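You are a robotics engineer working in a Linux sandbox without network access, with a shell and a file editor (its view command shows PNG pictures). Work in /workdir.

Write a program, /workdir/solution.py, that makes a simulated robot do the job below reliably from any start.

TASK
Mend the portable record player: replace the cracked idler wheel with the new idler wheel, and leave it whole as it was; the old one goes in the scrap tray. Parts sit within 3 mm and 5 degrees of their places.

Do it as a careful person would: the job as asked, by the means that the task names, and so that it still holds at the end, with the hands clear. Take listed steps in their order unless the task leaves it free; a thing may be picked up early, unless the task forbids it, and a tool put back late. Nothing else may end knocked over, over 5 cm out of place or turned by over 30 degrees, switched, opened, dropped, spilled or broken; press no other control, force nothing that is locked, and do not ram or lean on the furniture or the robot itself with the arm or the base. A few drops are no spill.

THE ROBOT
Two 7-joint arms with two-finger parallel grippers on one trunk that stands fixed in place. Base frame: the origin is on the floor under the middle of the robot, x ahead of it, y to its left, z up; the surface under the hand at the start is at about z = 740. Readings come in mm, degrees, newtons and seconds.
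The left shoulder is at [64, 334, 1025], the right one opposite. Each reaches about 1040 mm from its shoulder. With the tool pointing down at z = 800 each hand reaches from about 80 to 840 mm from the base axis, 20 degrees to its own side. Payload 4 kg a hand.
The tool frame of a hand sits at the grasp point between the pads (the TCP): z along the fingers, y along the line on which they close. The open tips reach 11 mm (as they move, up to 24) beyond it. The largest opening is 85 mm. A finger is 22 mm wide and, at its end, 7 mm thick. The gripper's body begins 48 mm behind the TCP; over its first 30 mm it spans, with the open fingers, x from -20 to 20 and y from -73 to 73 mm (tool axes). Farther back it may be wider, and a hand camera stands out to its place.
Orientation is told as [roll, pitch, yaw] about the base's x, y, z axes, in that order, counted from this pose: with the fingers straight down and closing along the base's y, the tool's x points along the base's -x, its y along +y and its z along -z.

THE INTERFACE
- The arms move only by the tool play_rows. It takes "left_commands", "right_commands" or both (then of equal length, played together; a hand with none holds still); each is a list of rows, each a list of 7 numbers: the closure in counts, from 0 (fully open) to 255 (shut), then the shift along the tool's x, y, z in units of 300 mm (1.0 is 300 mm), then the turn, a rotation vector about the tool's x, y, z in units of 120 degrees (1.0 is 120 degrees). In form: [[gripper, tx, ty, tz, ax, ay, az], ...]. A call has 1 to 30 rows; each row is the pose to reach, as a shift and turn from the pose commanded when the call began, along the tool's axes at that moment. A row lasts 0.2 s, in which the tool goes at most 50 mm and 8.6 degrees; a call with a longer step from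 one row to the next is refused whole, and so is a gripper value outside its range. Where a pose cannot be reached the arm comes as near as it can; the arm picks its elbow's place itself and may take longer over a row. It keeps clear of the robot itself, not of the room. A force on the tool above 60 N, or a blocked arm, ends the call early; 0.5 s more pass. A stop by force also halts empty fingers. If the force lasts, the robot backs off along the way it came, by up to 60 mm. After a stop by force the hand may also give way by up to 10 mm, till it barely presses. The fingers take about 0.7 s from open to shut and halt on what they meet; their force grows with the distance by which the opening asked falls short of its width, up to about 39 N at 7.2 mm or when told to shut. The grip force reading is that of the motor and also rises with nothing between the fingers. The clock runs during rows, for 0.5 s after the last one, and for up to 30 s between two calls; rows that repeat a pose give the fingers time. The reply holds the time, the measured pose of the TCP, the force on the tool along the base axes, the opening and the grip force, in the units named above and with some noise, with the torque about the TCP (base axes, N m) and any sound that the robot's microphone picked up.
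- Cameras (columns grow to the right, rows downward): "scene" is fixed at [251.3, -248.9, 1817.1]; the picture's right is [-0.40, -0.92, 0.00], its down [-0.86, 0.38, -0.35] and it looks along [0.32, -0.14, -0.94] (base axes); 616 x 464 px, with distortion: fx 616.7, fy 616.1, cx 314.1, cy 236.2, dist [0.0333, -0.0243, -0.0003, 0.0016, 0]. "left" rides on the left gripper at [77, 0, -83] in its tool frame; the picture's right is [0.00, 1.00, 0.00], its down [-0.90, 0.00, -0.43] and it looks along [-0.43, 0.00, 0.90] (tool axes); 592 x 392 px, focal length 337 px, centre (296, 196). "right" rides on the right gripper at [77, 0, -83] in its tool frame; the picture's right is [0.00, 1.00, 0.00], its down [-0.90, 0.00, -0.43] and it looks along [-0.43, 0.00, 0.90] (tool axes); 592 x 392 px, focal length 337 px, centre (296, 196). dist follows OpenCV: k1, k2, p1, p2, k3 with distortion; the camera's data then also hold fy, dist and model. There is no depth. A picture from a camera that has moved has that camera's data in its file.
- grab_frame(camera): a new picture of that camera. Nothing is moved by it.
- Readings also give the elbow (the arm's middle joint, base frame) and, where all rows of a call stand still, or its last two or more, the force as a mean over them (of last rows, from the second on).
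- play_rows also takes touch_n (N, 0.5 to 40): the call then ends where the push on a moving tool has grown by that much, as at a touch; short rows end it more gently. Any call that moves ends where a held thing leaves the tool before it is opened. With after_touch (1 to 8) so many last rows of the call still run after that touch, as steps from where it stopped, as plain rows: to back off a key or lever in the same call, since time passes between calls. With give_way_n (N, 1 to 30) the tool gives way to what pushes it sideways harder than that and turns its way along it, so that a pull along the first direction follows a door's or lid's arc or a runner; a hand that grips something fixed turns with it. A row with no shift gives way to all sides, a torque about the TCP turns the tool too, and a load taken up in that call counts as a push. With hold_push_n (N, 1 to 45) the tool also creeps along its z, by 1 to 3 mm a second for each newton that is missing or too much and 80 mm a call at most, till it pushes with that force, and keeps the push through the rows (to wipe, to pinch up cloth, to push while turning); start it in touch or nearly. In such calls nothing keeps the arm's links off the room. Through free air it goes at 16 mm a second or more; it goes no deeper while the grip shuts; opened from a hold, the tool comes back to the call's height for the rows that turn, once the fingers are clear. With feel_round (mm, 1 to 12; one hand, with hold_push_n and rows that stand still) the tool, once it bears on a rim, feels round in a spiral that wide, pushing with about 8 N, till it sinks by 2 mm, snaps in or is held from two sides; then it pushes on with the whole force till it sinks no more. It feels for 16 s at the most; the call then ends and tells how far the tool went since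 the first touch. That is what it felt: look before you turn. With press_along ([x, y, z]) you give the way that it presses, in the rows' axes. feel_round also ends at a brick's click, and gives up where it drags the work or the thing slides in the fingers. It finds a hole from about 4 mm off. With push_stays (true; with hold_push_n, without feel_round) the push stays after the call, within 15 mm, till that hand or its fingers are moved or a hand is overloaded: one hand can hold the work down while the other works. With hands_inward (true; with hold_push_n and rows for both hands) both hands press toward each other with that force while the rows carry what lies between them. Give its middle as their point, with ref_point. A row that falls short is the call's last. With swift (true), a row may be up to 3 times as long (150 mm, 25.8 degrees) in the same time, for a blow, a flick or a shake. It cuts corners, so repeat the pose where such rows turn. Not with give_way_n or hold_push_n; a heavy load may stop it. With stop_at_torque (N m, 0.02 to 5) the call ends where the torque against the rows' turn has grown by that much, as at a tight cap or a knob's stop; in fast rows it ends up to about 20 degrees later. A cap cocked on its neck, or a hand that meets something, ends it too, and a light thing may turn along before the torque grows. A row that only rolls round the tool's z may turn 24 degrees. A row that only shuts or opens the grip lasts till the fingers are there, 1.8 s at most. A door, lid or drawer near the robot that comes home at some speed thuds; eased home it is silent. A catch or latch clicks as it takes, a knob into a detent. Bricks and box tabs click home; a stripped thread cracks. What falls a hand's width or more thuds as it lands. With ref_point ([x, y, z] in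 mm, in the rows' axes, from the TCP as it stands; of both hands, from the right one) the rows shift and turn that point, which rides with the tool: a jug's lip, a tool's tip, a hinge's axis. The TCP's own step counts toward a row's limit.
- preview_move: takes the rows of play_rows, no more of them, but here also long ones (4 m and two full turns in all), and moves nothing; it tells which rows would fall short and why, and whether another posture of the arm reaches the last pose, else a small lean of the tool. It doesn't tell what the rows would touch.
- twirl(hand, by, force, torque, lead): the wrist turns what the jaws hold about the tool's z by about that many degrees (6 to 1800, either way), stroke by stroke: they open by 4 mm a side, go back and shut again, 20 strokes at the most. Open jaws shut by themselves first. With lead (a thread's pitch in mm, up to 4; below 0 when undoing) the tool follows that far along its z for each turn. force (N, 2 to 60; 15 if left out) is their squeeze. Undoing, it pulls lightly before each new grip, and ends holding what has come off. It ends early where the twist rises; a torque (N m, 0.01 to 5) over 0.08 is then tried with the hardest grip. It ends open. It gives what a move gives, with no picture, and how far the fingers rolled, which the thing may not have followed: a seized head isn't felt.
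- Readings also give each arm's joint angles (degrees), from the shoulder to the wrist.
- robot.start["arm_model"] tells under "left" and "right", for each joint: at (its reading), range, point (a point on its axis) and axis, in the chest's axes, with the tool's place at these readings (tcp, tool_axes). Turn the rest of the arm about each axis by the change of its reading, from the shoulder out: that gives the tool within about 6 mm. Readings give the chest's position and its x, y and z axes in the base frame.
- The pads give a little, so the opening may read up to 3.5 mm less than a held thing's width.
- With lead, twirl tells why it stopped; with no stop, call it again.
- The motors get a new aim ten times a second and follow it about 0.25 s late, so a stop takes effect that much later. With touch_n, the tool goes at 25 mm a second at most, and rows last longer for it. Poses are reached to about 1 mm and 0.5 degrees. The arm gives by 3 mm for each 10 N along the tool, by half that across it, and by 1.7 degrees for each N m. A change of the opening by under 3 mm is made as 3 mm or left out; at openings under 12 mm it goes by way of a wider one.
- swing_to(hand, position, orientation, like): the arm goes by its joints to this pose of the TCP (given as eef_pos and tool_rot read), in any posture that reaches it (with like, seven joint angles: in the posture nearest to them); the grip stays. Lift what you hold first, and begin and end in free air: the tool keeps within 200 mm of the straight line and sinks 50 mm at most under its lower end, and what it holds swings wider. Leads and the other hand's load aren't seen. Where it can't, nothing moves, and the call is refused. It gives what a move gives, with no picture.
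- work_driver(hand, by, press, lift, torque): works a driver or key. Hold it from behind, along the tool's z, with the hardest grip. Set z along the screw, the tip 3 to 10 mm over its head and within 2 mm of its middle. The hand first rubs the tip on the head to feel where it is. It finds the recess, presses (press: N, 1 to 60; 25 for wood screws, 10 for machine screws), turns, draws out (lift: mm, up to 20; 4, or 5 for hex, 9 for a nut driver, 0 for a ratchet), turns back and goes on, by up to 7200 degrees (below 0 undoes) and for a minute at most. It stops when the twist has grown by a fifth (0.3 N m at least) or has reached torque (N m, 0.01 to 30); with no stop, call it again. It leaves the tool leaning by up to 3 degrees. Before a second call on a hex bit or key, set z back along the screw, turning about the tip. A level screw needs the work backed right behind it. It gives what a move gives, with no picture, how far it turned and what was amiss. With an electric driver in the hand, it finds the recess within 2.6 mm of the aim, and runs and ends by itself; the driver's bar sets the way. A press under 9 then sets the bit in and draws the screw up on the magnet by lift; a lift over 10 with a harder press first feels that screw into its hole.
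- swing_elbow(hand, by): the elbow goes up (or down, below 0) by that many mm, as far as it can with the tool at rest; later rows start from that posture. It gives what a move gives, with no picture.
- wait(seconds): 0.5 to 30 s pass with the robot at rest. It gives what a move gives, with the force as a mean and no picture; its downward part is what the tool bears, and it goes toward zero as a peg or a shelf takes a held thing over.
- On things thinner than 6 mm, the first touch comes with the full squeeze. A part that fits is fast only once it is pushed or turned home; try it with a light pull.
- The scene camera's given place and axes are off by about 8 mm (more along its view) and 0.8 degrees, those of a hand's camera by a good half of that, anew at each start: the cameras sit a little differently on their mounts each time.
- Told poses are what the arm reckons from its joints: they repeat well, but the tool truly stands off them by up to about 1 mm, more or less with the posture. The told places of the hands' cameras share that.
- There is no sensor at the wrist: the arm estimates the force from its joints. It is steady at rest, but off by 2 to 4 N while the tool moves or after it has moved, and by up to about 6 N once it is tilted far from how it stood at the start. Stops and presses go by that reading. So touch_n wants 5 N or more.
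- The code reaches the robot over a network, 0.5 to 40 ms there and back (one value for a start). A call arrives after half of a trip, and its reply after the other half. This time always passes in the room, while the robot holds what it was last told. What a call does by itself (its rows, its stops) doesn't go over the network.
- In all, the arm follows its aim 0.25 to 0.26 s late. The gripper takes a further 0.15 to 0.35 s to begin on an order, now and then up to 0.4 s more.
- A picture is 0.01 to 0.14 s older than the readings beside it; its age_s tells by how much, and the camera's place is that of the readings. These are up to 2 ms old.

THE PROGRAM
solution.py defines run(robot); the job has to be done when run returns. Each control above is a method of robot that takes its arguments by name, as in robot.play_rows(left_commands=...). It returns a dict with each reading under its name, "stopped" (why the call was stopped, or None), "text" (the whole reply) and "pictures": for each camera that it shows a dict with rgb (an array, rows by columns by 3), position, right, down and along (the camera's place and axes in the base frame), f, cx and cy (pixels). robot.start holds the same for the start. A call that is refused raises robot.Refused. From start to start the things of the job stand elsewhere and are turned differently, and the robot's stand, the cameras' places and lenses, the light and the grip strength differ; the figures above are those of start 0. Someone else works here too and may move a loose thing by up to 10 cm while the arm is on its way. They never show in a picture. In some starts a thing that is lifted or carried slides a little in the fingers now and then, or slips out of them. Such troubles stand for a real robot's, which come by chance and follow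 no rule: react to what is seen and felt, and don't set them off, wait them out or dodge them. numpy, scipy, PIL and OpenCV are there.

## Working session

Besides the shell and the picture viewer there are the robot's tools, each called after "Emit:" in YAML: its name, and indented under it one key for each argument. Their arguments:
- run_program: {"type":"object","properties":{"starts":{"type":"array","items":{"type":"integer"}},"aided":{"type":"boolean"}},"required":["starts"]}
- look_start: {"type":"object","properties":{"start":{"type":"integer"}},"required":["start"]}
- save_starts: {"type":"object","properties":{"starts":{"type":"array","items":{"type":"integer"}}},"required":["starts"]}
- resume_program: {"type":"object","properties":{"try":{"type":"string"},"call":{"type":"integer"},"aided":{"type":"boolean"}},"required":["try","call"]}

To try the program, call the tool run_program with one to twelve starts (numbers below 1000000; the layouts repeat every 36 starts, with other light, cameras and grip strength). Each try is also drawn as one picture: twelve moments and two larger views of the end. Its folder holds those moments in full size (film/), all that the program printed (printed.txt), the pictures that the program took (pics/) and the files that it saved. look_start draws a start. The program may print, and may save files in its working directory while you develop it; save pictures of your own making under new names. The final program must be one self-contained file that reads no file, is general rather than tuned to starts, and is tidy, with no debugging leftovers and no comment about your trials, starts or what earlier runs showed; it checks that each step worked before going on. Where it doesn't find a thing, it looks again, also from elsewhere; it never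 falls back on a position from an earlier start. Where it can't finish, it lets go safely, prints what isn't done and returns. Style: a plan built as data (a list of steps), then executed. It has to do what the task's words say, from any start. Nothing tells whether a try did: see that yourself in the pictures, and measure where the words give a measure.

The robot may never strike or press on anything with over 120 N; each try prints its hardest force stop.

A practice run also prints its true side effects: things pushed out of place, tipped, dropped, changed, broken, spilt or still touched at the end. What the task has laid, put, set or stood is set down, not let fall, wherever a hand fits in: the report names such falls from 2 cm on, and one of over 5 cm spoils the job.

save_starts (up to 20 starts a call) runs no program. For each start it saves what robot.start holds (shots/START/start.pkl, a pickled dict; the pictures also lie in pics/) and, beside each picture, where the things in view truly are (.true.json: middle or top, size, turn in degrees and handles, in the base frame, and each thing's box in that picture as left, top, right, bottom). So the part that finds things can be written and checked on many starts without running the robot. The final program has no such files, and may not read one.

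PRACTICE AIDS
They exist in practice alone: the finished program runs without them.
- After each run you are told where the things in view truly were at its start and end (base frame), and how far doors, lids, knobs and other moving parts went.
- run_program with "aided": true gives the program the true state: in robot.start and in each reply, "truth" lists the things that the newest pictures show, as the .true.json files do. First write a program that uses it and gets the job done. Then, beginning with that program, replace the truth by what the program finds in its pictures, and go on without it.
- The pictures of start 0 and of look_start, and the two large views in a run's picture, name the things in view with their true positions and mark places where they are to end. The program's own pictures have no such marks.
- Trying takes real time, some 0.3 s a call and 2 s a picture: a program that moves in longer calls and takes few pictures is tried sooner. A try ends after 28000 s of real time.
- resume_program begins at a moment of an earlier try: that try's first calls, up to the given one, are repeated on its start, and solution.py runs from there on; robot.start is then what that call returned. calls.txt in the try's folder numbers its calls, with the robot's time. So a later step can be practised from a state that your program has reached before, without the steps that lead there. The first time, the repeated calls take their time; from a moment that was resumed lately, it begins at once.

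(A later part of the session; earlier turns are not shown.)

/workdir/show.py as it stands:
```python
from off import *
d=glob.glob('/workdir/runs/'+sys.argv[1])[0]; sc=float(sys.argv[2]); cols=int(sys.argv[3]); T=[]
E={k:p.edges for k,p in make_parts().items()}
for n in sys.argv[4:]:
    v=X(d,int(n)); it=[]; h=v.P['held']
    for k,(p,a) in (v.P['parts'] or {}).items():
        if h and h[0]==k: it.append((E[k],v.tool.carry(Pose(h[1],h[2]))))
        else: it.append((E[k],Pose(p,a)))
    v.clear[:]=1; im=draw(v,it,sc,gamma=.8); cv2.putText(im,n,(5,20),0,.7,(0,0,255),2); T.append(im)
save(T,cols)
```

Emit:
run_program:
  starts: [57,58,59,60,61,40]
  aided: true

```text
start 57: the program ran to its end; ended at 693 s after 289 calls; force stops 0; side effects: none; picture: runs/020_start57/film.png
truly, at the start (base frame, mm): portable record player middle [607.0, -446.0, 801.0], turned -129.0 degrees; new idler wheel middle [623.0, -184.0, 746.0], turned -150.0 degrees; silver platter middle [636.0, -418.0, 835.0], turned -129.0 degrees; spindle cap middle [636.0, -418.0, 861.0], turned -129.0 degrees; idler scrap top [587.0, -763.0, 744.0], turned -110.0 degrees; scrap tray middle [587.0, -763.0, 755.0], turned -110.0 degrees
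truly, at the end (base frame, mm): portable record player middle [607.0, -446.0, 801.0], turned -129.0 degrees; new idler wheel middle [580.0, -424.0, 825.0], turned 151.0 degrees; silver platter middle [637.0, -418.0, 835.0], turned -4.0 degrees; spindle cap middle [636.0, -418.0, 861.0], turned 128.0 degrees; cracked idler wheel middle [586.0, -763.0, 750.0], turned -152.0 degrees; idler scrap top [587.0, -763.0, 744.0], turned -110.0 degrees; leaflet middle [937.0, -509.0, 873.0], turned -92.0 degrees
  !  ['heard: thud']
  CHAOS cap at [ 513.  -326.4  829.5] player frame [   6.7 -152.9   89.9]
pull the cap off and lay it aside: chaos
  inspect cap  [ 518.6 -331.4  739.6] err [ 0.4  0.4 -0.1] tilt 0/0
  CHAOS platter at [ 618.6 -363.2  879.2] player frame [-31.6 -47.9 139.6]
lift the platter off and lay it aside: chaos
  inspect platter  [ 624.2 -380.1  834.8] err [ 0.1 -0.1  0.7] tilt 15/15
  CHAOS old wheel at [ 664.9 -559.8  829.9] player frame [ 91.5 112.2  90.3]
put the old wheel in the scrap tray: chaos
  inspect old wheel  [ 743.8 -618.8  739.6] err [ 0.2 -0.2 -0.1] tilt 0/0
  CHAOS new wheel at [ 605.7 -216.7  829.5] player frame [-136.9 -150.5   89.9]
fit the new wheel: chaos
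  inspect new wheel  [ 611.8 -217.9  739.6] err [ 0.2 -0.1 -0.1] tilt 0/0
  CHAOS platter at [ 636.  -417.9  879.6] player frame [ -0.2   0.2 140. ]
put the platter back: chaos
  inspect platter  [ 630.8 -396.4  838.5] err [0.4 0.5 0.2] tilt 17/17
  !  ['heard: thud']
  CHAOS cap at [ 518.4 -325.4  828.4] player frame [   2.5 -149.4   88.8]
put the cap back: chaos
  inspect cap  [ 517.5 -325.9  739.6] err [ 0.5 -0.1 -0.1] tilt 0/0
  slid cap [ 0.4 -0.3 -1.2] 0.2
The player is mended and whole; the old wheel is in the scrap tray.

start 58: the program ran to its end; ended at 491 s after 194 calls; force stops 0; side effects: none; picture: runs/020_start58/film.png
truly, at the start (base frame, mm): portable record player middle [500.0, -492.0, 801.0], turned -114.0 degrees; new idler wheel middle [668.0, -177.0, 746.0], turned 112.0 degrees; silver platter middle [521.0, -458.0, 835.0], turned -114.0 degrees; spindle cap middle [521.0, -458.0, 861.0], turned -114.0 degrees; idler scrap top [542.0, -820.0, 744.0], turned -65.0 degrees
truly, at the end (base frame, mm): portable record player middle [500.0, -492.0, 801.0], turned -114.0 degrees; new idler wheel middle [669.0, -176.0, 746.0], turned 111.0 degrees; silver platter middle [521.0, -458.0, 835.0], turned -114.0 degrees; spindle cap middle [385.0, -730.0, 750.0], turned -110.0 degrees; idler scrap top [542.0, -820.0, 744.0], turned -65.0 degrees; scrap tray middle [542.0, -820.0, 755.0], turned -65.0 degrees
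  CHAOS cap at [ 522.7 -440.   879.8] player frame [-16.9  -5.1 140. ]
pull the cap off and lay it aside: chaos
  inspect cap  [ 521.3 -399.2  857.8] err [-0.3  0.2 -0.3] tilt 180/180
pull the cap off and lay it aside: the fingers didn't get the cap
  inspect cap lost [ 520.9 -398.7  857.8] err [ 0.1 -0.3 -0.3] tilt 180/180
  inspect cap lost [ 520.9 -398.7  857.8] err [ 0.1 -0.3 -0.3] tilt 180/180
  inspect cap lost [ 520.9 -398.7  857.8] err [ 0.1 -0.3 -0.3] tilt 180/180
  inspect cap  [ 521.2 -399.3  857.8] err [-0.2  0.3 -0.3] tilt 180/180
pull the cap off and lay it aside: the fingers didn't get the cap
  inspect cap  [ 524.6 -613.7  807.3] err [  0.4 217.8  34.8] tilt 36/180
pull the cap off and lay it aside: the cap isn't where it was
  inspect cap  [ 521.  -399.2  857.8] err [ 0.   0.2 -0.3] tilt 180/180
pull the cap off and lay it aside: the cap didn't come to stand where it should
pull the cap off and lay it aside: the arm falls short
pull the cap off and lay it aside: the arm falls short
pull the cap off and lay it aside: the arm falls short
pull the cap off and lay it aside: the arm falls short
pull the cap off and lay it aside: the arm falls short
Not done: pull the cap off and lay it aside; lift the platter off and lay it aside; put the old wheel in the scrap tray; fit the new wheel; put the platter back; put the cap back; press the cap home; check the player and withdraw

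start 59: the program ran to its end; ended at 968 s after 376 calls; force stops 0; side effects: none; picture: runs/020_start59/film.png
truly, at the start (base frame, mm): portable record player middle [573.0, -489.0, 801.0], turned -113.0 degrees; new idler wheel middle [647.0, -147.0, 746.0], turned -93.0 degrees; silver platter middle [593.0, -454.0, 835.0], turned -113.0 degrees; spindle cap middle [593.0, -454.0, 861.0], turned -113.0 degrees; idler scrap top [622.0, -775.0, 744.0], turned -71.0 degrees
truly, at the end (base frame, mm): portable record player middle [572.0, -489.0, 801.0], turned -112.0 degrees; new idler wheel middle [540.0, -476.0, 825.0], turned -100.0 degrees; silver platter middle [592.0, -454.0, 835.0], turned -112.0 degrees; spindle cap middle [580.0, -297.0, 750.0], turned 98.0 degrees; cracked idler wheel middle [623.0, -781.0, 750.0], turned 22.0 degrees; idler scrap top [624.0, -782.0, 744.0], turned -70.0 degrees; leaflet middle [926.0, -426.0, 873.0], turned -92.0 degrees
  CHAOS cap at [ 611.7 -407.4  877.2] player frame [-50.3  -0.6 137.1]
pull the cap off and lay it aside: chaos
  inspect cap  [ 609.7 -414.4  841.1] err [ 0.3  0.4 -0.6] tilt 0/0
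lift the platter off and lay it aside: the part has slipped out of the fingers
  inspect platter  [ 592.5 -453.8  818.1] err [ 0.5 -0.2 -0.1] tilt 0/0
  slid platter [ 0.  -0.   4.5] 0.1
  CHAOS old wheel at [ 595.9 -680.9  879.9] player frame [208.2  89.8 139.8]
put the old wheel in the scrap tray: chaos
  inspect old wheel  [ 569.5 -691.7  753.1] err [ 0.5  0.7 -0.6] tilt 180/180
  inspect old wheel  [ 622.7 -781.5  757.1] err [ 0.3  0.5 -0.6] tilt 180/180
  CHAOS new wheel at [ 546.7 -456.7  880. ] player frame [ 20.1 -41.7 139.9]
fit the new wheel: chaos
  inspect new wheel  [ 547.3 -456.8  827.3] err [-0.3  0.6  0.6] tilt 39/38
fit the new wheel: the new wheel sat askew in the hand and has to be taken afresh
  CHAOS platter at [ 600.6 -396.3  880.5] player frame [-56.3 -15.1 140.4]
put the platter back: chaos
  inspect platter  [ 603.3 -384.7  824.2] err [-0.3  0.1  0.5] tilt 17/17
  CHAOS cap at [ 630.9 -361.1  856.3] player frame [-100.4   -0.6  116.2]
put the cap back: chaos
  inspect cap  [ 588.8 -295.9  751.2] err [-0.4  0.1 -1.1] tilt 90/90
put the cap back: the fingers met something on their way to the cap
  inspect cap  [ 572.9 -298.2  751.5] err [-1.4  0.1 -1.3] tilt 91/90
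put the cap back: the fingers met something on their way to the cap
  inspect cap  [ 588.8 -296.   751.1] err [-0.4  0.2 -1.1] tilt 90/90
put the cap back: the fingers met something on their way to the cap
  inspect cap  [ 588.9 -296.2  751.2] err [-0.4  0.4 -1.2] tilt 90/90
put the cap back: the fingers met something on their way to the cap
  inspect cap  [ 589.  -295.9  751.2] err [-0.6  0.1 -1.2] tilt 90/90
put the cap back: the fingers met something on their way to the cap
Not done: put the cap back; press the cap home; check the player and withdraw

start 60: the program ran to its end; ended at 799 s after 293 calls; force stops 0; side effects: none; picture: runs/020_start60/film.png
truly, at the start (base frame, mm): portable record player middle [578.0, -442.0, 801.0], turned -57.0 degrees; new idler wheel middle [609.0, -138.0, 746.0], turned 164.0 degrees; silver platter middle [561.0, -406.0, 835.0], turned -57.0 degrees; spindle cap middle [561.0, -406.0, 861.0], turned -57.0 degrees; idler scrap top [566.0, -787.0, 744.0], turned -62.0 degrees
truly, at the end (base frame, mm): portable record player middle [577.0, -442.0, 801.0], turned -56.0 degrees; new idler wheel middle [541.0, -438.0, 829.0], turned 156.0 degrees; silver platter middle [485.0, 1.0, 757.0], turned 115.0 degrees; spindle cap middle [468.0, -228.0, 748.0], turned -70.0 degrees; cracked idler wheel middle [566.0, -788.0, 750.0], turned -127.0 degrees; idler scrap top [566.0, -787.0, 744.0], turned -62.0 degrees; leaflet middle [896.0, -442.0, 873.0], turned -93.0 degrees; scrap tray middle [566.0, -787.0, 755.0], turned -62.0 degrees
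  CHAOS cap at [ 521.8 -331.6  855.4] player frame [-83.2   8.9 115.6]
pull the cap off and lay it aside: chaos
  inspect cap  [ 530.2 -340.8  840.8] err [ 0.8 -0.2 -0.3] tilt 0/0
  CHAOS platter at [ 539.5 -371.2  880.3] player frame [-39.2   4.4 140.5]
lift the platter off and lay it aside: chaos
  inspect platter  [ 546.1 -384.7  838.8] err [ 0.7  0.5 -0.1] tilt 17/17
  CHAOS old wheel at [ 500.3 -691.2  785.7] player frame [ 204.3 -206.9   45.9]
put the old wheel in the scrap tray: chaos
  inspect old wheel  [ 497.2 -688.6  739.8] err [ 0.8 -0.4 -0.3] tilt 0/0
  CHAOS new wheel at [ 540.3 -442.5  879.7] player frame [ 20.4 -34.7 139.9]
fit the new wheel: chaos
  inspect new wheel  [ 537.1 -437.4  822.7] err [0.4 0.3 0.4] tilt 25/25
fit the new wheel: the fingers didn't get the new wheel
  inspect new wheel  [ 537.6 -438.9  822.8] err [ 0.9 -0.2  0.4] tilt 26/26
fit the new wheel: the fingers didn't get the new wheel
  inspect new wheel  [ 537.5 -438.9  822.8] err [ 0.9 -0.2  0.4] tilt 26/26
fit the new wheel: the fingers didn't get the new wheel
  inspect new wheel  [ 537.3 -438.8  822.8] err [ 1.2 -0.3  0.4] tilt 26/26
fit the new wheel: the fingers didn't get the new wheel
  inspect new wheel  [ 538.1 -437.8  822.6] err [ 0.4 -0.3  0.5] tilt 25/25
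fit the new wheel: the fingers didn't get the new wheel
Not done: fit the new wheel; put the platter back; put the cap back; press the cap home; check the player and withdraw

start 61: the program ran to its end; ended at 750 s after 327 calls; force stops 0; side effects: none; picture: runs/020_start61/film.png
truly, at the start (base frame, mm): portable record player middle [522.0, -411.0, 801.0], turned -90.0 degrees; new idler wheel middle [577.0, -145.0, 746.0], turned -100.0 degrees; silver platter middle [527.0, -371.0, 835.0], turned -90.0 degrees; spindle cap middle [527.0, -371.0, 861.0], turned -90.0 degrees; idler scrap top [557.0, -809.0, 744.0], turned -115.0 degrees
truly, at the end (base frame, mm): portable record player middle [522.0, -411.0, 801.0], turned -90.0 degrees; new idler wheel middle [487.0, -411.0, 825.0], turned -108.0 degrees; silver platter middle [527.0, -371.0, 835.0], turned -59.0 degrees; spindle cap middle [527.0, -371.0, 861.0], turned -111.0 degrees; cracked idler wheel middle [559.0, -810.0, 750.0], turned 89.0 degrees; idler scrap top [557.0, -809.0, 744.0], turned -115.0 degrees; leaflet middle [853.0, -502.0, 873.0], turned -96.0 degrees
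  CHAOS cap at [ 568.7 -274.1  856. ] player frame [-96.3  41.9 115.8]
pull the cap off and lay it aside: chaos
  inspect cap  [ 562.9 -276.6  813.7] err [ 0.1 -0.4 -0.2] tilt 0/0
  CHAOS platter at [ 508.6 -279.5  880.3] player frame [-91.  -18.2 140.1]
lift the platter off and lay it aside: chaos
  inspect platter  [ 509.5 -215.9  782.6] err [-0.5 -0.5  0.6] tilt 30/31
  slid platter [ 1.6 -0.1  1.8] 0.3
  !  ['heard: thud']
  CHAOS old wheel at [ 466.6 -582.   880.2] player frame [211.4 -60.8 140. ]
put the old wheel in the scrap tray: chaos
  inspect old wheel  [ 425.4 -658.6  740.2] err [-0.4 -0.4 -0.7] tilt 0/0
  CHAOS new wheel at [ 490.4 -319.   855.1] player frame [-51.5 -36.5 114.9]
fit the new wheel: chaos
  inspect new wheel  [ 489.8 -309.5  813.7] err [ 0.2 -0.5 -0.2] tilt 0/0
  ! stopped in row 3 (right hand): it sank and bears again, or is held from two sides; the commanded pose is now the measure ['the right tool went since the first touch: [-1.1, 0.5, -11.7]']
  CHAOS platter at [ 537.1 -355.5  879.8] player frame [-15.   10.2 139.6]
put the platter back: chaos
  inspect platter  [ 542.1 -347.1  837.9] err [ 0.2  0.2 -0.2] tilt 16/16
  CHAOS cap at [ 554.  -305.2  856.6] player frame [-65.2  27.1 116.4]
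put the cap back: chaos
  inspect cap  [ 548.5 -286.4  824.7] err [ 0.1 -0.  -0.9] tilt 88/90
  slid cap [ 0.7 -0.1 -1.8] 0.3
put the cap back: the cap sat askew in the hand and has to be taken afresh
The player is mended and whole; the old wheel is in the scrap tray.

start 40: the program ran to its end; ended at 357 s after 131 calls; force stops 0; side effects: none; picture: runs/020_start40/film.png
truly, at the start (base frame, mm): portable record player middle [599.0, -421.0, 801.0], turned -40.0 degrees; new idler wheel middle [596.0, -75.0, 746.0], turned 31.0 degrees; silver platter middle [572.0, -391.0, 835.0], turned -40.0 degrees; spindle cap middle [572.0, -391.0, 861.0], turned -40.0 degrees; idler scrap top [600.0, -770.0, 744.0], turned -117.0 degrees
truly, at the end (base frame, mm): portable record player middle [599.0, -421.0, 801.0], turned -40.0 degrees; new idler wheel middle [596.0, -75.0, 746.0], turned 31.0 degrees; silver platter middle [572.0, -391.0, 835.0], turned -40.0 degrees; spindle cap middle [579.0, -227.0, 750.0], turned -102.0 degrees; idler scrap top [600.0, -770.0, 744.0], turned -117.0 degrees; leaflet middle [947.0, -403.0, 873.0], turned -92.0 degrees
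  !  ['heard: thud']
  CHAOS cap at [ 541.  -252.3  829. ] player frame [-113.3   86.2   89.4]
pull the cap off and lay it aside: chaos
  inspect cap  [ 587.3 -229.1  750.6] err [ 0.   0.3 -0.7] tilt 89/90
pull the cap off and lay it aside: the fingers met something on their way to the cap
  inspect cap  [ 587.2 -229.1  750.7] err [ 0.1  0.4 -0.6] tilt 90/90
pull the cap off and lay it aside: the fingers met something on their way to the cap
  inspect cap  [ 587.3 -229.1  750.6] err [ 0.1  0.4 -0.6] tilt 90/90
pull the cap off and lay it aside: the fingers met something on their way to the cap
  inspect cap  [ 587.  -229.3  750.6] err [ 0.2  0.4 -0.7] tilt 89/90
pull the cap off and lay it aside: the fingers met something on their way to the cap
  inspect cap  [ 587.1 -229.2  750.6] err [ 0.2  0.4 -0.6] tilt 90/90
pull the cap off and lay it aside: the fingers met something on their way to the cap
Not done: pull the cap off and lay it aside; lift the platter off and lay it aside; put the old wheel in the scrap tray; fit the new wheel; put the platter back; put the cap back; press the cap home; check the player and withdraw
```

```bash
cd /workdir && grep -nE -A22 "> take cap" runs/020_start58/log.txt | cut -c1-210 | sed -n 24,140p; echo; tail -60 runs/020_start58/log.txt | cut -c1-230
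```

```text
--
102:  > take cap
103-  > untwist
104-  > easiest 41.3
105-     chosen [ 517.3 -391.   867.5] yaw 296 lean -45 
106-      way 21 len 42 low [179 179 179 179 179 179 179 179 178 178 178 178 178 178 177 177 177 177 177 177 177 177 176 176 176 176 176 176 176 176 176 176 176 176 176 176 176 176 176 175 175 187]
107-      play 162.4 24  [ 493.9 -386.6  930.4] 177 w 41.2 F [-0.2, 1.7, -0.6] J [-7 43 -1 71  2 92  3]  
108-      play 166.9 20  [ 516.8 -390.4  942.4] 296 w 41.2 F [-0.5, 0.5, -1.2] J [  9  27 -16 114  65  60  49]  
109-  > follow cap
110-      look 21 [ 516.8 -390.4  942.4] 
111-     cap [ 520.6 -399.1  857.8] 0.72  err [ 0.4  0.1 -0.3] tilt 180/180
112-      play 170.2 13 {'touch_n': 9} [ 517.1 -391.4  892.6] 296 w 41.2 F [0.3, 1.8, 1.8] J [ 11  33 -13 117  71  56  39]  
113-  > follow cap
114-      look 22 [ 517.1 -391.4  892.6] 
115-     cap [ 520.9 -398.7  857.8] 0.82  err [ 0.1 -0.3 -0.3] tilt 180/180
116-      play 172.2 7 {'touch_n': 9} [ 516.8 -390.7  867.4] 296 w 41.2 F [0.0, 0.3, 1.3] J [ 12  36 -12 118  74  55  34]  
117-      play 173.7 2  [ 516.7 -390.7  867.6] 296 w 22.1 F [-0.1, 0.3, 1.6] J [ 12  36 -12 118  74  55  34]  
118-      look 23 [ 516.7 -390.7  867.6] 
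119-      play 175.1 2  [ 516.7 -390.7  867.6] 296 w 41.5 F [0.0, 0.4, 1.3] J [ 12  36 -12 118  74  55  34]  
120-  X take the fingers didn't get the cap
121-  X bring the fingers didn't get the cap
122-  > recover
123-      play 177.5 9  [ 516.7 -390.6  934.9] 296 w 41.5 F [-1.7, 2.9, -1.6] J [-35  33 -43  92  25  64 102]  
124-  > untwist
--
198:  > take cap
199-  > untwist
200-  > easiest 41.3
201-     chosen [ 526.6 -406.6  867.5] yaw 126 lean -45 
202-      way 20 len 20 low [181 181 180 180 179 179 178 178 178 177 177 177 177 177 176 176 176 176 176 187]
203-      play 323.8 22  [ 525.9 -407.4  942.1] 126 w 42.0 F [0.0, 1.4, -2.6] J [-17  56  17  53 -32 114 -24]  
204-  > follow cap
205-      look 44 [ 525.9 -407.4  942.1] 
206-     cap [ 521.6 -399.5  857.8] 1.02  err [-0.6  0.5 -0.3] tilt 180/180
207-      play 327.0 13 {'touch_n': 9} [ 527.2 -406.   892.2] 127 w 42.0 F [0.5, 3.6, 1.3] J [-16  60  16  55 -32 109 -22]  
208-  > follow cap
209-      look 45 [ 527.2 -406.   892.2] 
210-     cap [ 521.5 -399.4  857.8] 0.87  err [-0.5  0.4 -0.3] tilt 180/180
211-      play 329.1 7 {'touch_n': 9} [ 526.7 -407.   866.8] 126 w 42.0 F [0.1, 3.1, -0.5] J [-17  61  16  57 -32 106 -20]  
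212-      play 330.6 2  [ 526.6 -407.1  867.2] 126 w 21.1 F [0.5, 2.3, -0.3] J [-17  61  16  57 -32 106 -20]  
213-      look 46 [ 526.6 -407.1  867.2] 
214-      play 332.0 2  [ 526.5 -407.1  867.2] 126 w 41.2 F [0.4, 2.5, -0.6] J [-17  61  16  57 -32 106 -20]  
215-  X take the fingers didn't get the cap
216-  X bring the fingers didn't get the cap
217-  > recover
218-      play 334.3 9  [ 527.4 -407.3  935.5] 126 w 41.2 F [-0.9, 0.8, 0.5] J [ 10  30  30  92 -17  63 -29]  
219-  > untwist
220-  > bring cap table
--
243:  > take cap
244-  > untwist
245-  > easiest 41.3
246-     chosen [ 513.  -623.   832.2] yaw 39 lean -22 
247-      way 21 len 8 low [180 180 180 180 179 179 179 153]
248-      play 381.1 10  [ 513.  -623.4  906.8] 39 w 41.5 F [-1.3, 2.6, -0.5] J [-17  43  49  87 -56  75 -60]  
249-  > follow cap
250-      look 53 [ 513.  -623.4  906.8] 
251-  X follow the cap isn't where it was
252-     cap [ 524.6 -613.7  807.3] 0.0 lost err [  0.4 217.8  34.8] tilt 36/180
253-  X take the cap isn't where it was
254-  X bring the cap isn't where it was
255-  > recover
256-      play 382.9 6  [ 513.6 -623.4  935.3] 39 w 41.5 F [-0.4, 2.2, -0.3] J [ -3  46  59  77 -39  78 -79]  
257-  > untwist
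258-  > bring cap table
259-  > search cap
260-      play 384.4 5  [ 512.8 -623.6 1039.4] 39 w 85.2 F [-0.9, 1.2, -0.5] J [ -4  41  62  65 -36  92 -84]  
261-      play 386.1 6  [ 569.1 -605.6 1039.5] 10 w 85.2 F [-1.7, 1.6, -1.6] J [  -4   47   65   53  -43   99 -118]  
262-      look 54 [ 569.1 -605.6 1039.5] 
263-      play 389.9 16  [ 509.1 -571.5 1040.7] 110 w 85.2 F [0.0, 1.2, -0.8] J [ -2  33  48  71 -24  86 -23]  
264-      look 55 [ 509.1 -571.5 1040.7] 
265-      play 393.7 16  [ 485.6 -635.9 1039.1] 210 w 85.2 F [0.9, 3.2, 0.9] J [-23  31  24  68 -12  84  75]  
--
281:  > take cap
282-  > untwist
283-  > easiest 41.3
284-     chosen [ 522.  -408.3  867.5] yaw 96 lean -45 
285-      way 21 len 16 low [179 180 180 180 179 178 178 178 177 177 177 177 176 176 176 187]
286-      play 428.6 18  [ 522.2 -407.6  942.3] 96 w 41.5 F [-1.7, 2.9, -2.2] J [-12  49  37  77 -52 104 -28]  
287-  > follow cap
288-      look 60 [ 522.2 -407.6  942.3] 
289-     cap [ 521.3 -399.6  857.8] 1.09  err [-0.3  0.6 -0.3] tilt 180/180
290-      play 431.8 13 {'touch_n': 9} [ 522.  -409.1  892.9] 96 w 41.5 F [0.1, 1.2, 0.4] J [-13  53  36  79 -53 100 -24]  
291-  > follow cap
292-      look 61 [ 522.  -409.1  892.9] 
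293-     cap [ 521.2 -399.4  857.8] 1.06  err [-0.2  0.4 -0.3] tilt 180/180
294-      play 433.9 7 {'touch_n': 9} [ 522.3 -407.9  866.9] 96 w 41.5 F [-2.1, 1.8, 0.8] J [-13  55  35  80 -54  97 -23]  
295-      play 435.2 2  [ 522.3 -407.9  866.7] 96 w 20.8 F [-1.5, 2.5, 0.1] J [-13  55  35  79 -54  98 -23]  
296-      look 62 [ 522.3 -407.9  866.7] 
297-      play 437.0 6  [ 522.3 -408.   886.7] 96 w 20.8 F [-1.4, 1.1, -0.6] J [-12  54  36  79 -54 100 -24]  
298-     hold [ 0.3  0.1 12.3] 1.06 level 135
299-  > put_on_table cap
300-  > easiest 31.3
301-     chosen [ 644.6 -272.6  758.3] yaw 88 lean 70 
302-      way 21 len 20 low [121 119 117 116 115 111  90  90  89  75  17  18  17  18  19  20  21  23  25  25]
303-      play 442.8 25  [ 644.3 -272.6  783.7] 89 w 20.8 F [-0.1, 1.4, -1.5] J [  47   96   75   38  -14   95 -107]  

      play 465.8 7  [ 358.1 -717.2  798.5] 160 w 31.2 F [-1.6, -0.7, -1.3] J [-66  67  24 133  59 -98   4]  
  > search cap
      play 469.2 12  [ 357.  -717.6 1039.9] 160 w 85.2 F [0.0, 1.9, -0.2] J [ -15   38   72   77  144  -90 -117]  
      play 472.1 23  [ 387.5 -716.1 1039. ] 87 w 85.2 F [-0.4, 0.4, 0.5] J [ -14   64  113   73  111 -117 -175]  
  SHORT [ 420.1 -715.9 1039.8] ['right hand out of reach, approached as far as the arm can: row 11 (row 11: joint 6, 7 at its end (1 is at the shoulder); short by 3.0 mm and 5.0 degrees)', "right joints allow a turn about the tool
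      play 472.8 11  [ 386.7 -715.4 1038.8] 87 w 85.2 F [-0.4, 0.5, 0.8] J [ -14   63  113   73  112 -117 -175]  
  SHORT [ 420.1 -715.9 1039.8] ['right hand out of reach, approached as far as the arm can: row 1 (row 1: joint 6, 7 at its end (1 is at the shoulder); short by 4.0 mm and 7.0 degrees)', "right joints allow a turn about the tool's
  X search the arm falls short
  X bring the arm falls short
  > recover
      play 473.9 3  [ 386.7 -715.4 1038.8] 87 w 85.2 F [-0.4, 0.5, 0.7] J [ -14   63  113   73  112 -117 -175]  
  > untwist
  > bring cap table
  > search cap
      play 475.8 3  [ 386.1 -715.3 1039.5] 87 w 85.2 F [0.4, 0.0, 0.6] J [ -14   63  113   73  112 -117 -175]  
      play 477.3 13  [ 386.1 -715.3 1039.5] 87 w 85.2 F [0.5, 0.1, 0.6] J [ -14   63  113   73  112 -117 -175]  
  SHORT [ 420.1 -715.9 1039.8] ['right hand out of reach, approached as far as the arm can: row 1 (row 1: joint 6, 7 at its end (1 is at the shoulder); short by 4.0 mm and 7.0 degrees)', "right joints allow a turn about the tool's
      play 478.1 11  [ 385.  -715.2 1038.9] 86 w 85.2 F [-0.4, 0.3, 0.0] J [ -14   63  113   74  112 -117 -175]  
  SHORT [ 420.1 -715.9 1039.8] ['right hand out of reach, approached as far as the arm can: row 1 (row 1: joint 6, 7 at its end (1 is at the shoulder); short by 3.0 mm and 7.0 degrees)', "right joints allow a turn about the tool's
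  X search the arm falls short
  X bring the arm falls short
  > recover
      play 479.2 3  [ 385.  -715.2 1039.1] 86 w 85.2 F [-0.3, 0.2, 0.0] J [ -14   63  113   74  112 -117 -175]  
  > untwist
  > bring cap table
  > search cap
      play 480.4 3  [ 384.4 -714.8 1039.2] 86 w 85.2 F [-0.8, 0.8, -0.6] J [ -14   64  113   73  112 -118 -176]  
      play 481.1 13  [ 384.4 -714.8 1039.3] 86 w 85.2 F [-0.9, 0.8, -0.6] J [ -14   63  113   73  112 -118 -176]  
  SHORT [ 420.1 -715.9 1039.8] ['right hand out of reach, approached as far as the arm can: row 1 (row 1: joint 6, 7 at its end (1 is at the shoulder); short by 4.0 mm and 7.0 degrees)', "right joints allow a turn about the tool's
      play 481.8 11  [ 384.5 -714.8 1039.3] 86 w 85.2 F [-0.9, 0.8, -0.6] J [ -14   63  113   73  112 -118 -176]  
  SHORT [ 420.1 -715.9 1039.8] ['right hand out of reach, approached as far as the arm can: row 1 (row 1: joint 6, 7 at its end (1 is at the shoulder); short by 4.0 mm and 7.0 degrees)', "right joints allow a turn about the tool's
  X search the arm falls short
  X bring the arm falls short
  > recover
      play 483.0 3  [ 384.3 -715.  1038.5] 86 w 85.2 F [-0.3, 0.8, 0.3] J [ -14   63  113   74  112 -117 -175]  
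  > untwist
  > bring cap table
  > search cap
      play 484.1 3  [ 383.8 -713.9 1039.7] 86 w 85.2 F [0.1, 1.8, -0.6] J [ -14   63  113   74  112 -117 -175]  
      play 484.9 13  [ 382.9 -714.9 1039.8] 86 w 85.2 F [1.0, 1.5, -0.8] J [ -14   63  113   74  112 -117 -176]  
  SHORT [ 420.1 -715.9 1039.8] ['right hand out of reach, approached as far as the arm can: row 1 (row 1: joint 6, 7 at its end (1 is at the shoulder); short by 4.0 mm and 7.0 degrees)', "right joints allow a turn about the tool's
      play 485.6 11  [ 382.4 -714.2 1038.6] 86 w 85.2 F [0.1, 1.4, 0.8] J [ -14   63  113   74  112 -117 -175]  
  SHORT [ 420.1 -715.9 1039.8] ['right hand out of reach, approached as far as the arm can: row 1 (row 1: joint 6, 7 at its end (1 is at the shoulder); short by 4.0 mm and 7.0 degrees)', "right joints allow a turn about the tool's
  X search the arm falls short
  X bring the arm falls short
  > recover
      play 486.7 3  [ 382.4 -714.2 1038.6] 86 w 85.2 F [0.1, 1.4, 0.8] J [ -14   63  113   74  112 -117 -175]  
  > untwist
  > bring cap table
  > search cap
      play 488.0 3  [ 381.4 -713.3 1039.9] 86 w 85.2 F [0.3, 1.4, 0.1] J [ -14   63  113   74  112 -118 -175]  
      play 488.8 13  [ 381.4 -713.3 1039.9] 86 w 85.2 F [0.3, 1.5, 0.0] J [ -14   63  113   74  112 -118 -175]  
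  SHORT [ 420.1 -715.9 1039.8] ['right hand out of reach, approached as far as the arm can: row 1 (row 1: joint 6, 7 at its end (1 is at the shoulder); short by 4.0 mm and 7.0 degrees)', "right joints allow a turn about the tool's
      play 489.5 11  [ 381.5 -713.3 1039.9] 86 w 85.2 F [0.2, 1.5, 0.0] J [ -14   63  113   74  112 -118 -175]  
  SHORT [ 420.1 -715.9 1039.8] ['right hand out of reach, approached as far as the arm can: row 1 (row 1: joint 6, 7 at its end (1 is at the shoulder); short by 4.0 mm and 7.0 degrees)', "right joints allow a turn about the tool's
  X search the arm falls short
  X bring the arm falls short
  > recover
      play 490.7 3  [ 380.9 -713.7 1039.6] 86 w 85.2 F [0.2, 1.4, -1.3] J [ -14   63  113   74  112 -117 -175]  
  > untwist
```

```bash
cd /workdir && for s in 40 59; do echo == $s; grep -nE -B14 "X take the fingers met" runs/020_start$s/log.txt | grep -E "chosen|play|look|X take" | cut -c1-200; done; echo == 60;  grep -nE -B16 "X take the fingers didn" runs/020_start60/log.txt | grep -E "chosen|play|look|X take" | cut -c1-200 | head -44
```

```text
== 40
99-      play 147.8 18  [ 547.5 -250.2  880.3] 37 w 85.1 F [0.7, -0.9, -0.9] J [  41   44   55   92  -38   65 -120]  
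100-      look 20 [ 547.5 -250.2  880.3] 
105-     chosen [ 576.3 -226.7  770. ] yaw 168 lean 14 
107-      play 154.2 24  [ 576.4 -227.2  845. ] 168 w 41.2 F [-2.3, 0.2, -0.2] J [ 29  36  21 102 -11  32 -17]  
109-      look 21 [ 576.4 -227.2  845. ] 
111-      play 155.9 13 {'touch_n': 9} [ 576.9 -227.   834.1] 167 w 41.2 F [-2.5, 1.1, 0.0] J [ 28  37  20 102 -12  31 -16] stopped in row 6 (right hand): the force on t 
112:  X take the fingers met something on their way to the cap
137-      play 196.2 18  [ 546.5 -250.8  880.1] 37 w 85.1 F [-1.0, 0.9, -1.9] J [  41   43   55   92  -39   65 -119]  
138-      look 27 [ 546.5 -250.8  880.1] 
143-     chosen [ 573.7 -226.3  770.4] yaw 168 lean 26 
145-      play 202.5 24  [ 573.6 -226.6  845.7] 168 w 41.2 F [-0.6, -0.7, -1.3] J [ 36  33  24 114  -2  13 -28]  
147-      look 28 [ 573.6 -226.6  845.7] 
149-      play 204.3 13 {'touch_n': 9} [ 573.9 -225.9  834.6] 168 w 41.6 F [-1.2, 1.2, 0.0] J [ 36  35  24 114  -2  11 -28] stopped in row 6 (right hand): the force on t 
150:  X take the fingers met something on their way to the cap
175-      play 247.5 18  [ 547.3 -251.1  880.7] 37 w 85.1 F [-1.2, 0.7, -1.5] J [  39   42   50   92  -35   63 -122]  
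176-      look 34 [ 547.3 -251.1  880.7] 
181-     chosen [ 573.8 -226.4  770.4] yaw 169 lean 26 
183-      play 253.9 24  [ 573.7 -226.5  845. ] 168 w 41.6 F [-1.5, 1.1, -1.8] J [ 34  33  22 114   4  12 -33]  
185-      look 35 [ 573.7 -226.5  845. ] 
187-      play 255.6 13 {'touch_n': 9} [ 574.3 -225.6  834.7] 168 w 41.6 F [-1.2, 0.4, -1.8] J [ 34  34  22 114   3  11 -33] stopped in row 6 (right hand): the force on t 
188:  X take the fingers met something on their way to the cap
213-      play 294.4 18  [ 546.4 -251.1  880.3] 37 w 84.8 F [-0.8, 0.3, -1.6] J [  37   40   47   92  -33   62 -124]  
214-      look 41 [ 546.4 -251.1  880.3] 
219-     chosen [ 576.1 -226.8  770.1] yaw 167 lean 14 
221-      play 301.3 24  [ 576.2 -226.9  845. ] 167 w 41.2 F [-1.4, 0.2, -1.6] J [ 24  35  14 101  -3  32 -24]  
223-      look 42 [ 576.2 -226.9  845. ] 
225-      play 303.0 13 {'touch_n': 9} [ 576.4 -225.9  834.3] 167 w 41.2 F [-2.1, -1.0, 0.6] J [ 24  36  13 102  -3  30 -24] stopped in row 6 (right hand): the force on t 
226:  X take the fingers met something on their way to the cap
251-      play 346.2 18  [ 546.1 -251.6  880.5] 37 w 85.1 F [-2.3, 1.8, 0.1] J [  38   41   48   93  -34   62 -124]  
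252-      look 48 [ 546.1 -251.6  880.5] 
257-     chosen [ 576.2 -226.8  770. ] yaw 168 lean 14 
259-      play 352.8 24  [ 576.  -226.9  845.2] 168 w 41.6 F [0.2, 1.5, -1.5] J [ 25  35  14 102  -4  32 -23]  
261-      look 49 [ 576.  -226.9  845.2] 
263-      play 354.4 13 {'touch_n': 9} [ 576.7 -226.7  834. ] 167 w 41.6 F [-1.6, 0.8, 2.1] J [ 24  36  14 102  -4  30 -23] stopped in row 5 (right hand): the force on t 
264:  X take the fingers met something on their way to the cap
== 59
600-      play 737.7 18  [ 545.4 -316.7  880.6] 29 w 85.1 F [-1.2, 3.0, -0.2] J [  34   42   54   94  -38   64 -120]  
601-      look 99 [ 545.4 -316.7  880.6] 
606-     chosen [ 581.8 -296.9  769.8] yaw 188 lean -8 
608-      play 744.9 28  [ 582.  -296.1  844.5] 188 w 41.1 F [-2.4, 2.2, -1.1] J [ 12  46  14  77 -10  66  12]  
610-      look 100 [ 582.  -296.1  844.5] 
612-      play 747.2 13 {'touch_n': 9} [ 582.4 -295.6  824.9] 188 w 41.1 F [-2.5, 2.9, -2.5] J [ 12  47  14  78 -10  64  12] stopped in row 8 (right hand): the force on t 
613:  X take the fingers met something on their way to the cap
644-     chosen [ 585.3 -296.6  771. ] yaw 188 lean -20 
646-      play 797.6 29  [ 585.1 -296.8  845.6] 187 w 40.7 F [-2.3, 3.0, -1.1] J [ 11  56  16  59 -10  87  10]  
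648-      look 107 [ 585.1 -296.8  845.6] 
650-      play 800.8 13 {'touch_n': 9} [ 586.7 -295.   796.5] 188 w 40.7 F [-1.3, 4.0, -2.1] J [ 11  59  17  61 -12  82  12]  
652-      look 108 [ 586.7 -295.   796.5] 
654-      play 802.4 7 {'touch_n': 9} [ 587.3 -295.4  790.6] 188 w 40.7 F [-2.7, 3.5, -1.5] J [ 12  60  17  61 -12  80  11] stopped in row 4 (right hand): the force on t 
655:  X take the fingers met something on their way to the cap
680-      play 845.6 18  [ 546.7 -316.8  881.4] 29 w 85.1 F [-2.5, 1.6, -1.5] J [  36   44   60   94  -41   66 -116]  
681-      look 114 [ 546.7 -316.8  881.4] 
686-     chosen [ 581.9 -297.   769.8] yaw 188 lean -8 
688-      play 853.5 28  [ 581.7 -296.6  844.6] 188 w 41.4 F [-2.6, 1.2, -2.0] J [ 14  46  19  77 -14  67  15]  
690-      look 115 [ 581.7 -296.6  844.6] 
692-      play 855.7 13 {'touch_n': 9} [ 582.4 -296.6  825.3] 188 w 41.4 F [-1.3, 1.3, -0.6] J [ 14  48  19  78 -14  65  15] stopped in row 8 (right hand): the force on t 
693:  X take the fingers met something on their way to the cap
724-     chosen [ 581.9 -297.2  769.9] yaw 188 lean -8 
726-      play 905.7 28  [ 581.5 -296.9  844.7] 188 w 41.1 F [-2.9, 2.7, -1.8] J [ 15  46  21  77 -15  67  16]  
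728-      look 122 [ 581.5 -296.9  844.7] 
730-      play 909.0 13 {'touch_n': 9} [ 583.2 -294.9  795.5] 188 w 40.7 F [0.4, 5.0, -0.4] J [ 15  50  20  79 -16  61  16]  
732-      look 123 [ 583.2 -294.9  795.5] 
734-      play 910.3 7 {'touch_n': 9} [ 583.6 -294.8  793. ] 188 w 41.1 F [-0.9, 4.1, -0.2] J [ 15  51  20  79 -16  61  16] stopped in row 4 (right hand): the force on t 
735:  X take the fingers met something on their way to the cap
760-      play 954.0 18  [ 545.8 -316.5  880.4] 29 w 85.1 F [-1.3, 1.7, -1.8] J [  38   46   63   95  -44   67 -114]  
761-      look 129 [ 545.8 -316.5  880.4] 
766-     chosen [ 576.6 -297.7  770.9] yaw 188 lean 20 
768-      play 961.9 29  [ 576.  -298.1  845.8] 188 w 41.1 F [-1.3, 1.5, -0.6] J [  8  31   8 111 -20  19  24]  
770-      look 130 [ 576.  -298.1  845.8] 
772-      play 964.9 13 {'touch_n': 9} [ 578.7 -294.1  808.9] 188 w 41.1 F [-1.9, 2.0, 0.3] J [  6  36   5 112 -22  13  26] stopped in row 12 (right hand): the force on  
773:  X take the fingers met something on their way to the cap
== 60
381-     chosen [ 545.8 -433.4  845.7] yaw 205 lean -17 
383-      play 491.2 24  [ 524.2 -459.7  932. ] 176 w 63.1 F [-0.7, -1.1, 0.2] J [-5 40 17 73 -7 83 18]  
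384-      play 493.3 8  [ 545.5 -433.4  921.3] 204 w 63.1 F [-1.5, -1.1, 0.6] J [-1 42 11 71  2 82 34]  
386-      look 63 [ 545.5 -433.4  921.3] 
388-      play 496.5 13 {'touch_n': 9} [ 546.2 -433.7  870. ] 205 w 63.1 F [-1.1, -0.8, 1.8] J [-1 46 11 74  2 76 34]  
390-      look 64 [ 546.2 -433.7  870. ] 
392-      play 498.5 7 {'touch_n': 9} [ 544.9 -434.1  846. ] 205 w 63.1 F [-1.0, -0.9, 1.7] J [-1 47 11 76  2 72 33]  
393-      play 504.2 2  [ 547.  -438.1  847.6] 205 w 48.4 F [3.6, -4.9, 1.2] J [-1 47 11 76  2 72 33]  
394-      look 65 [ 547.  -438.1  847.6] 
395-      play 506.0 2  [ 547.1 -438.1  847.6] 205 w 63.6 F [-1.0, 0.5, 0.9] J [-1 47 11 76  2 72 33]  
396:  X take the fingers didn't get the new wheel
428-     chosen [ 546.9 -434.8  844. ] yaw 23 lean 26 
430-      play 569.9 8  [ 547.  -434.3  918.8] 23 w 63.1 F [-1.8, -0.2, 0.7] J [  18   57   57   62  -25   97 -126]  
432-      look 72 [ 547.  -434.3  918.8] 
434-      play 573.1 13 {'touch_n': 9} [ 546.8 -435.3  868.5] 24 w 63.1 F [-0.7, -1.4, 1.0] J [  18   60   55   66  -26   91 -126]  
436-      look 73 [ 546.8 -435.3  868.5] 
438-      play 575.1 7 {'touch_n': 9} [ 547.8 -434.2  843.9] 24 w 63.1 F [0.3, -0.4, 2.0] J [  18   62   54   67  -27   88 -127]  
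439-      play 577.2 2  [ 549.  -435.9  845.2] 24 w 51.2 F [2.5, -2.2, 2.0] J [  19   62   55   67  -27   87 -127]  
440-      look 74 [ 549.  -435.9  845.2] 
441-      play 578.3 2  [ 547.9 -434.1  844. ] 24 w 63.6 F [-0.3, -0.9, 1.3] J [  18   62   54   67  -27   88 -127]  
442:  X take the fingers didn't get the new wheel
473-     chosen [ 546.9 -434.9  844. ] yaw 203 lean -26 
475-      play 640.9 24  [ 524.5 -462.   932.5] 175 w 63.1 F [-1.9, 0.9, 1.6] J [ -2  47  27  64 -12  94  21]  
476-      play 643.0 8  [ 546.8 -434.7  919.2] 203 w 63.1 F [-1.4, -2.5, 1.0] J [ 5 49 22 61 -2 93 36]  
478-      look 81 [ 546.8 -434.7  919.2] 
480-      play 646.2 13 {'touch_n': 9} [ 547.2 -435.3  868.7] 203 w 63.1 F [-1.2, -0.9, 1.9] J [ 5 52 21 65 -2 86 35]  
482-      look 82 [ 547.2 -435.3  868.7] 
484-      play 648.2 7 {'touch_n': 9} [ 546.5 -435.5  844. ] 203 w 63.1 F [0.3, -1.1, 1.2] J [ 5 54 22 66 -3 83 36]  
485-      play 650.1 2  [ 547.3 -436.6  844.4] 204 w 51.7 F [2.2, -4.5, 1.3] J [ 6 54 22 67 -2 83 36]  
486-      look 83 [ 547.3 -436.6  844.4] 
487-      play 651.4 2  [ 546.5 -435.3  843.9] 203 w 63.1 F [-0.7, -1.2, 0.9] J [ 5 54 22 66 -3 83 36]  
488:  X take the fingers didn't get the new wheel
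520-     chosen [ 546.6 -434.7  844. ] yaw 24 lean 26 
522-      play 716.8 8  [ 546.9 -434.1  919.3] 24 w 64.4 F [-1.6, -1.8, 0.9] J [  21   60   66   63  -31   98 -122]  
524-      look 90 [ 546.9 -434.1  919.3] 
526-      play 720.0 13 {'touch_n': 9} [ 546.7 -434.7  868.6] 24 w 64.4 F [-0.6, -0.8, 2.1] J [  21   63   64   66  -32   93 -122]  
528-      look 91 [ 546.7 -434.7  868.6] 
530-      play 721.9 7 {'touch_n': 9} [ 547.  -434.8  844.1] 24 w 64.0 F [-0.8, -0.4, 1.3] J [  21   65   63   67  -33   91 -122]  
531-      play 724.0 2  [ 548.5 -436.1  845.5] 25 w 50.8 F [0.4, -2.6, 2.6] J [  22   65   63   68  -33   90 -122]  
532-      look 92 [ 548.5 -436.1  845.5] 
533-      play 726.2 2  [ 549.  -436.2  845.8] 25 w 63.6 F [-0.9, -0.4, 0.8] J [  22   65   63   68  -33   89 -122]  
534:  X take the fingers didn't get the new wheel
565-     chosen [ 544.7 -435.   848.1] yaw 23 lean -1 
567-      play 784.4 6  [ 544.8 -434.8  922.5] 23 w 63.1 F [-2.1, -1.4, 2.3] J [  26   47   72   90  -47   77 -105]  
```

```bash
cd /workdir && sed -n 299,345p runs/020_start58/log.txt | cut -c1-260; python3 show.py '020_start58' 1.0 2 23 46 63 64 && cp /tmp/a.png /tmp/b.png; python3 show.py '020_start60' 1.0 2 64 65 73 74
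```

```text
  > put_on_table cap
  > easiest 31.3
     chosen [ 644.6 -272.6  758.3] yaw 88 lean 70 
      way 21 len 20 low [121 119 117 116 115 111  90  90  89  75  17  18  17  18  19  20  21  23  25  25]
      play 442.8 25  [ 644.3 -272.6  783.7] 89 w 20.8 F [-0.1, 1.4, -1.5] J [  47   96   75   38  -14   95 -107]  
      look 63 [ 644.3 -272.6  783.7] held err [ 0.2 -0.  -0.4] tilt 65/64.6
  > check_hold
      play 444.3 4 {'touch_n': 9} [ 644.7 -272.9  772.4] 89 w 20.8 F [-2.7, 0.4, 6.5] J [  47   97   75   38  -15   94 -108]  
      play 445.4 17 {'touch_n': 6.0} [ 646.1 -271.8  773. ] 89 w 20.8 F [-0.3, 1.1, 1.4] J [  46   97   75   37  -15   95 -108] stopped in row 3 (right hand): the force on t 
  X put_on_table the cap didn't come to stand where it should
  X bring the cap didn't come to stand where it should
  > recover
      play 446.4 2  [ 645.8 -271.7  772.9] 88 w 20.8 F [-1.1, 1.7, 1.8] J [  46   97   75   36  -15   95 -108]  
      play 448.3 7  [ 645.  -272.5  796.6] 88 w 20.8 F [-0.5, 1.0, -1.8] J [  47   95   75   38  -13   95 -106]  
  > untwist
  > bring cap table
  > put_on_table cap
  > easiest 31.3
     chosen [ 357.8 -717.3  758.3] yaw 160 lean 70 
      way 3 len 34 low [ 38  38  38  89  89 100 110 110 112 112 112 118 122 122 124 124 124 124 124 134 134 140 140 140 140 140 134 124 124 124  73  73  25  25]
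      play 455.2 30  [ 442.9 -673.9  880.6] 160 w 20.8 F [-0.7, 0.4, 0.7] J [ -25   70   61  141   42 -116  -34]  
      play 458.1 12  [ 358.8 -718.1  783.7] 160 w 20.8 F [0.3, 0.2, 0.5] J [ -60   73   30  132   56 -106    0]  
      look 64 [ 358.8 -718.1  783.7] held err [ 1.  -0.1  0.6] tilt 65/64.7
  > check_hold
      play 459.6 4 {'touch_n': 9} [ 357.6 -717.5  769.6] 160 w 20.8 F [0.8, 0.4, -0.3] J [ -66   73   23  131   57 -100    5]  
      play 462.5 15 {'touch_n': 6.0} [ 357.6 -717.1  758.3] 160 w 20.8 F [-0.3, -0.3, 0.4] J [ -67   75   23  129   57 -101    6] stopped in row 12 (right hand): the force on  
  > release 739.8
      play 463.8 2  [ 357.6 -717.   758.4] 160 w 31.2 F [0.0, -0.4, 0.6] J [ -66   74   23  130   57 -100    6]  
      play 465.8 7  [ 358.1 -717.2  798.5] 160 w 31.2 F [-1.6, -0.7, -1.3] J [-66  67  24 133  59 -98   4]  
  > search cap
      play 469.2 12  [ 357.  -717.6 1039.9] 160 w 85.2 F [0.0, 1.9, -0.2] J [ -15   38   72   77  144  -90 -117]  
      play 472.1 23  [ 387.5 -716.1 1039. ] 87 w 85.2 F [-0.4, 0.4, 0.5] J [ -14   64  113   73  111 -117 -175]  
  SHORT [ 420.1 -715.9 1039.8] ['right hand out of reach, approached as far as the arm can: row 11 (row 11: joint 6, 7 at its end (1 is at the shoulder); short by 3.0 mm and 5.0 degrees)', "right joints allow a turn about the tool's z of: [0.0, -360.0]"]
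      play 472.8 11  [ 386.7 -715.4 1038.8] 87 w 85.2 F [-0.4, 0.5, 0.8] J [ -14   63  113   73  112 -117 -175]  
  SHORT [ 420.1 -715.9 1039.8] ['right hand out of reach, approached as far as the arm can: row 1 (row 1: joint 6, 7 at its end (1 is at the shoulder); short by 4.0 mm and 7.0 degrees)', "right joints allow a turn about the tool's z of: [0.0, -360.0]"]
  X search the arm falls short
  X bring the arm falls short
  > recover
      play 473.9 3  [ 386.7 -715.4 1038.8] 87 w 85.2 F [-0.4, 0.5, 0.7] J [ -14   63  113   73  112 -117 -175]  
  > untwist
  > bring cap table
  > search cap
      play 475.8 3  [ 386.1 -715.3 1039.5] 87 w 85.2 F [0.4, 0.0, 0.6] J [ -14   63  113   73  112 -117 -175]  
      play 477.3 13  [ 386.1 -715.3 1039.5] 87 w 85.2 F [0.5, 0.1, 0.6] J [ -14   63  113   73  112 -117 -175]  
  SHORT [ 420.1 -715.9 1039.8] ['right hand out of reach, approached as far as the arm can: row 1 (row 1: joint 6, 7 at its end (1 is at the shoulder); short by 4.0 mm and 7.0 degrees)', "right joints allow a turn about the tool's z of: [0.0, -360.0]"]
      play 478.1 11  [ 385.  -715.2 1038.9] 86 w 85.2 F [-0.4, 0.3, 0.0] J [ -14   63  113   74  112 -117 -175]  
  SHORT [ 420.1 -715.9 1039.8] ['right hand out of reach, approached as far as the arm can: row 1 (row 1: joint 6, 7 at its end (1 is at the shoulder); short by 3.0 mm and 7.0 degrees)', "right joints allow a turn about the tool's z of: [0.0, -360.0]"]
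```

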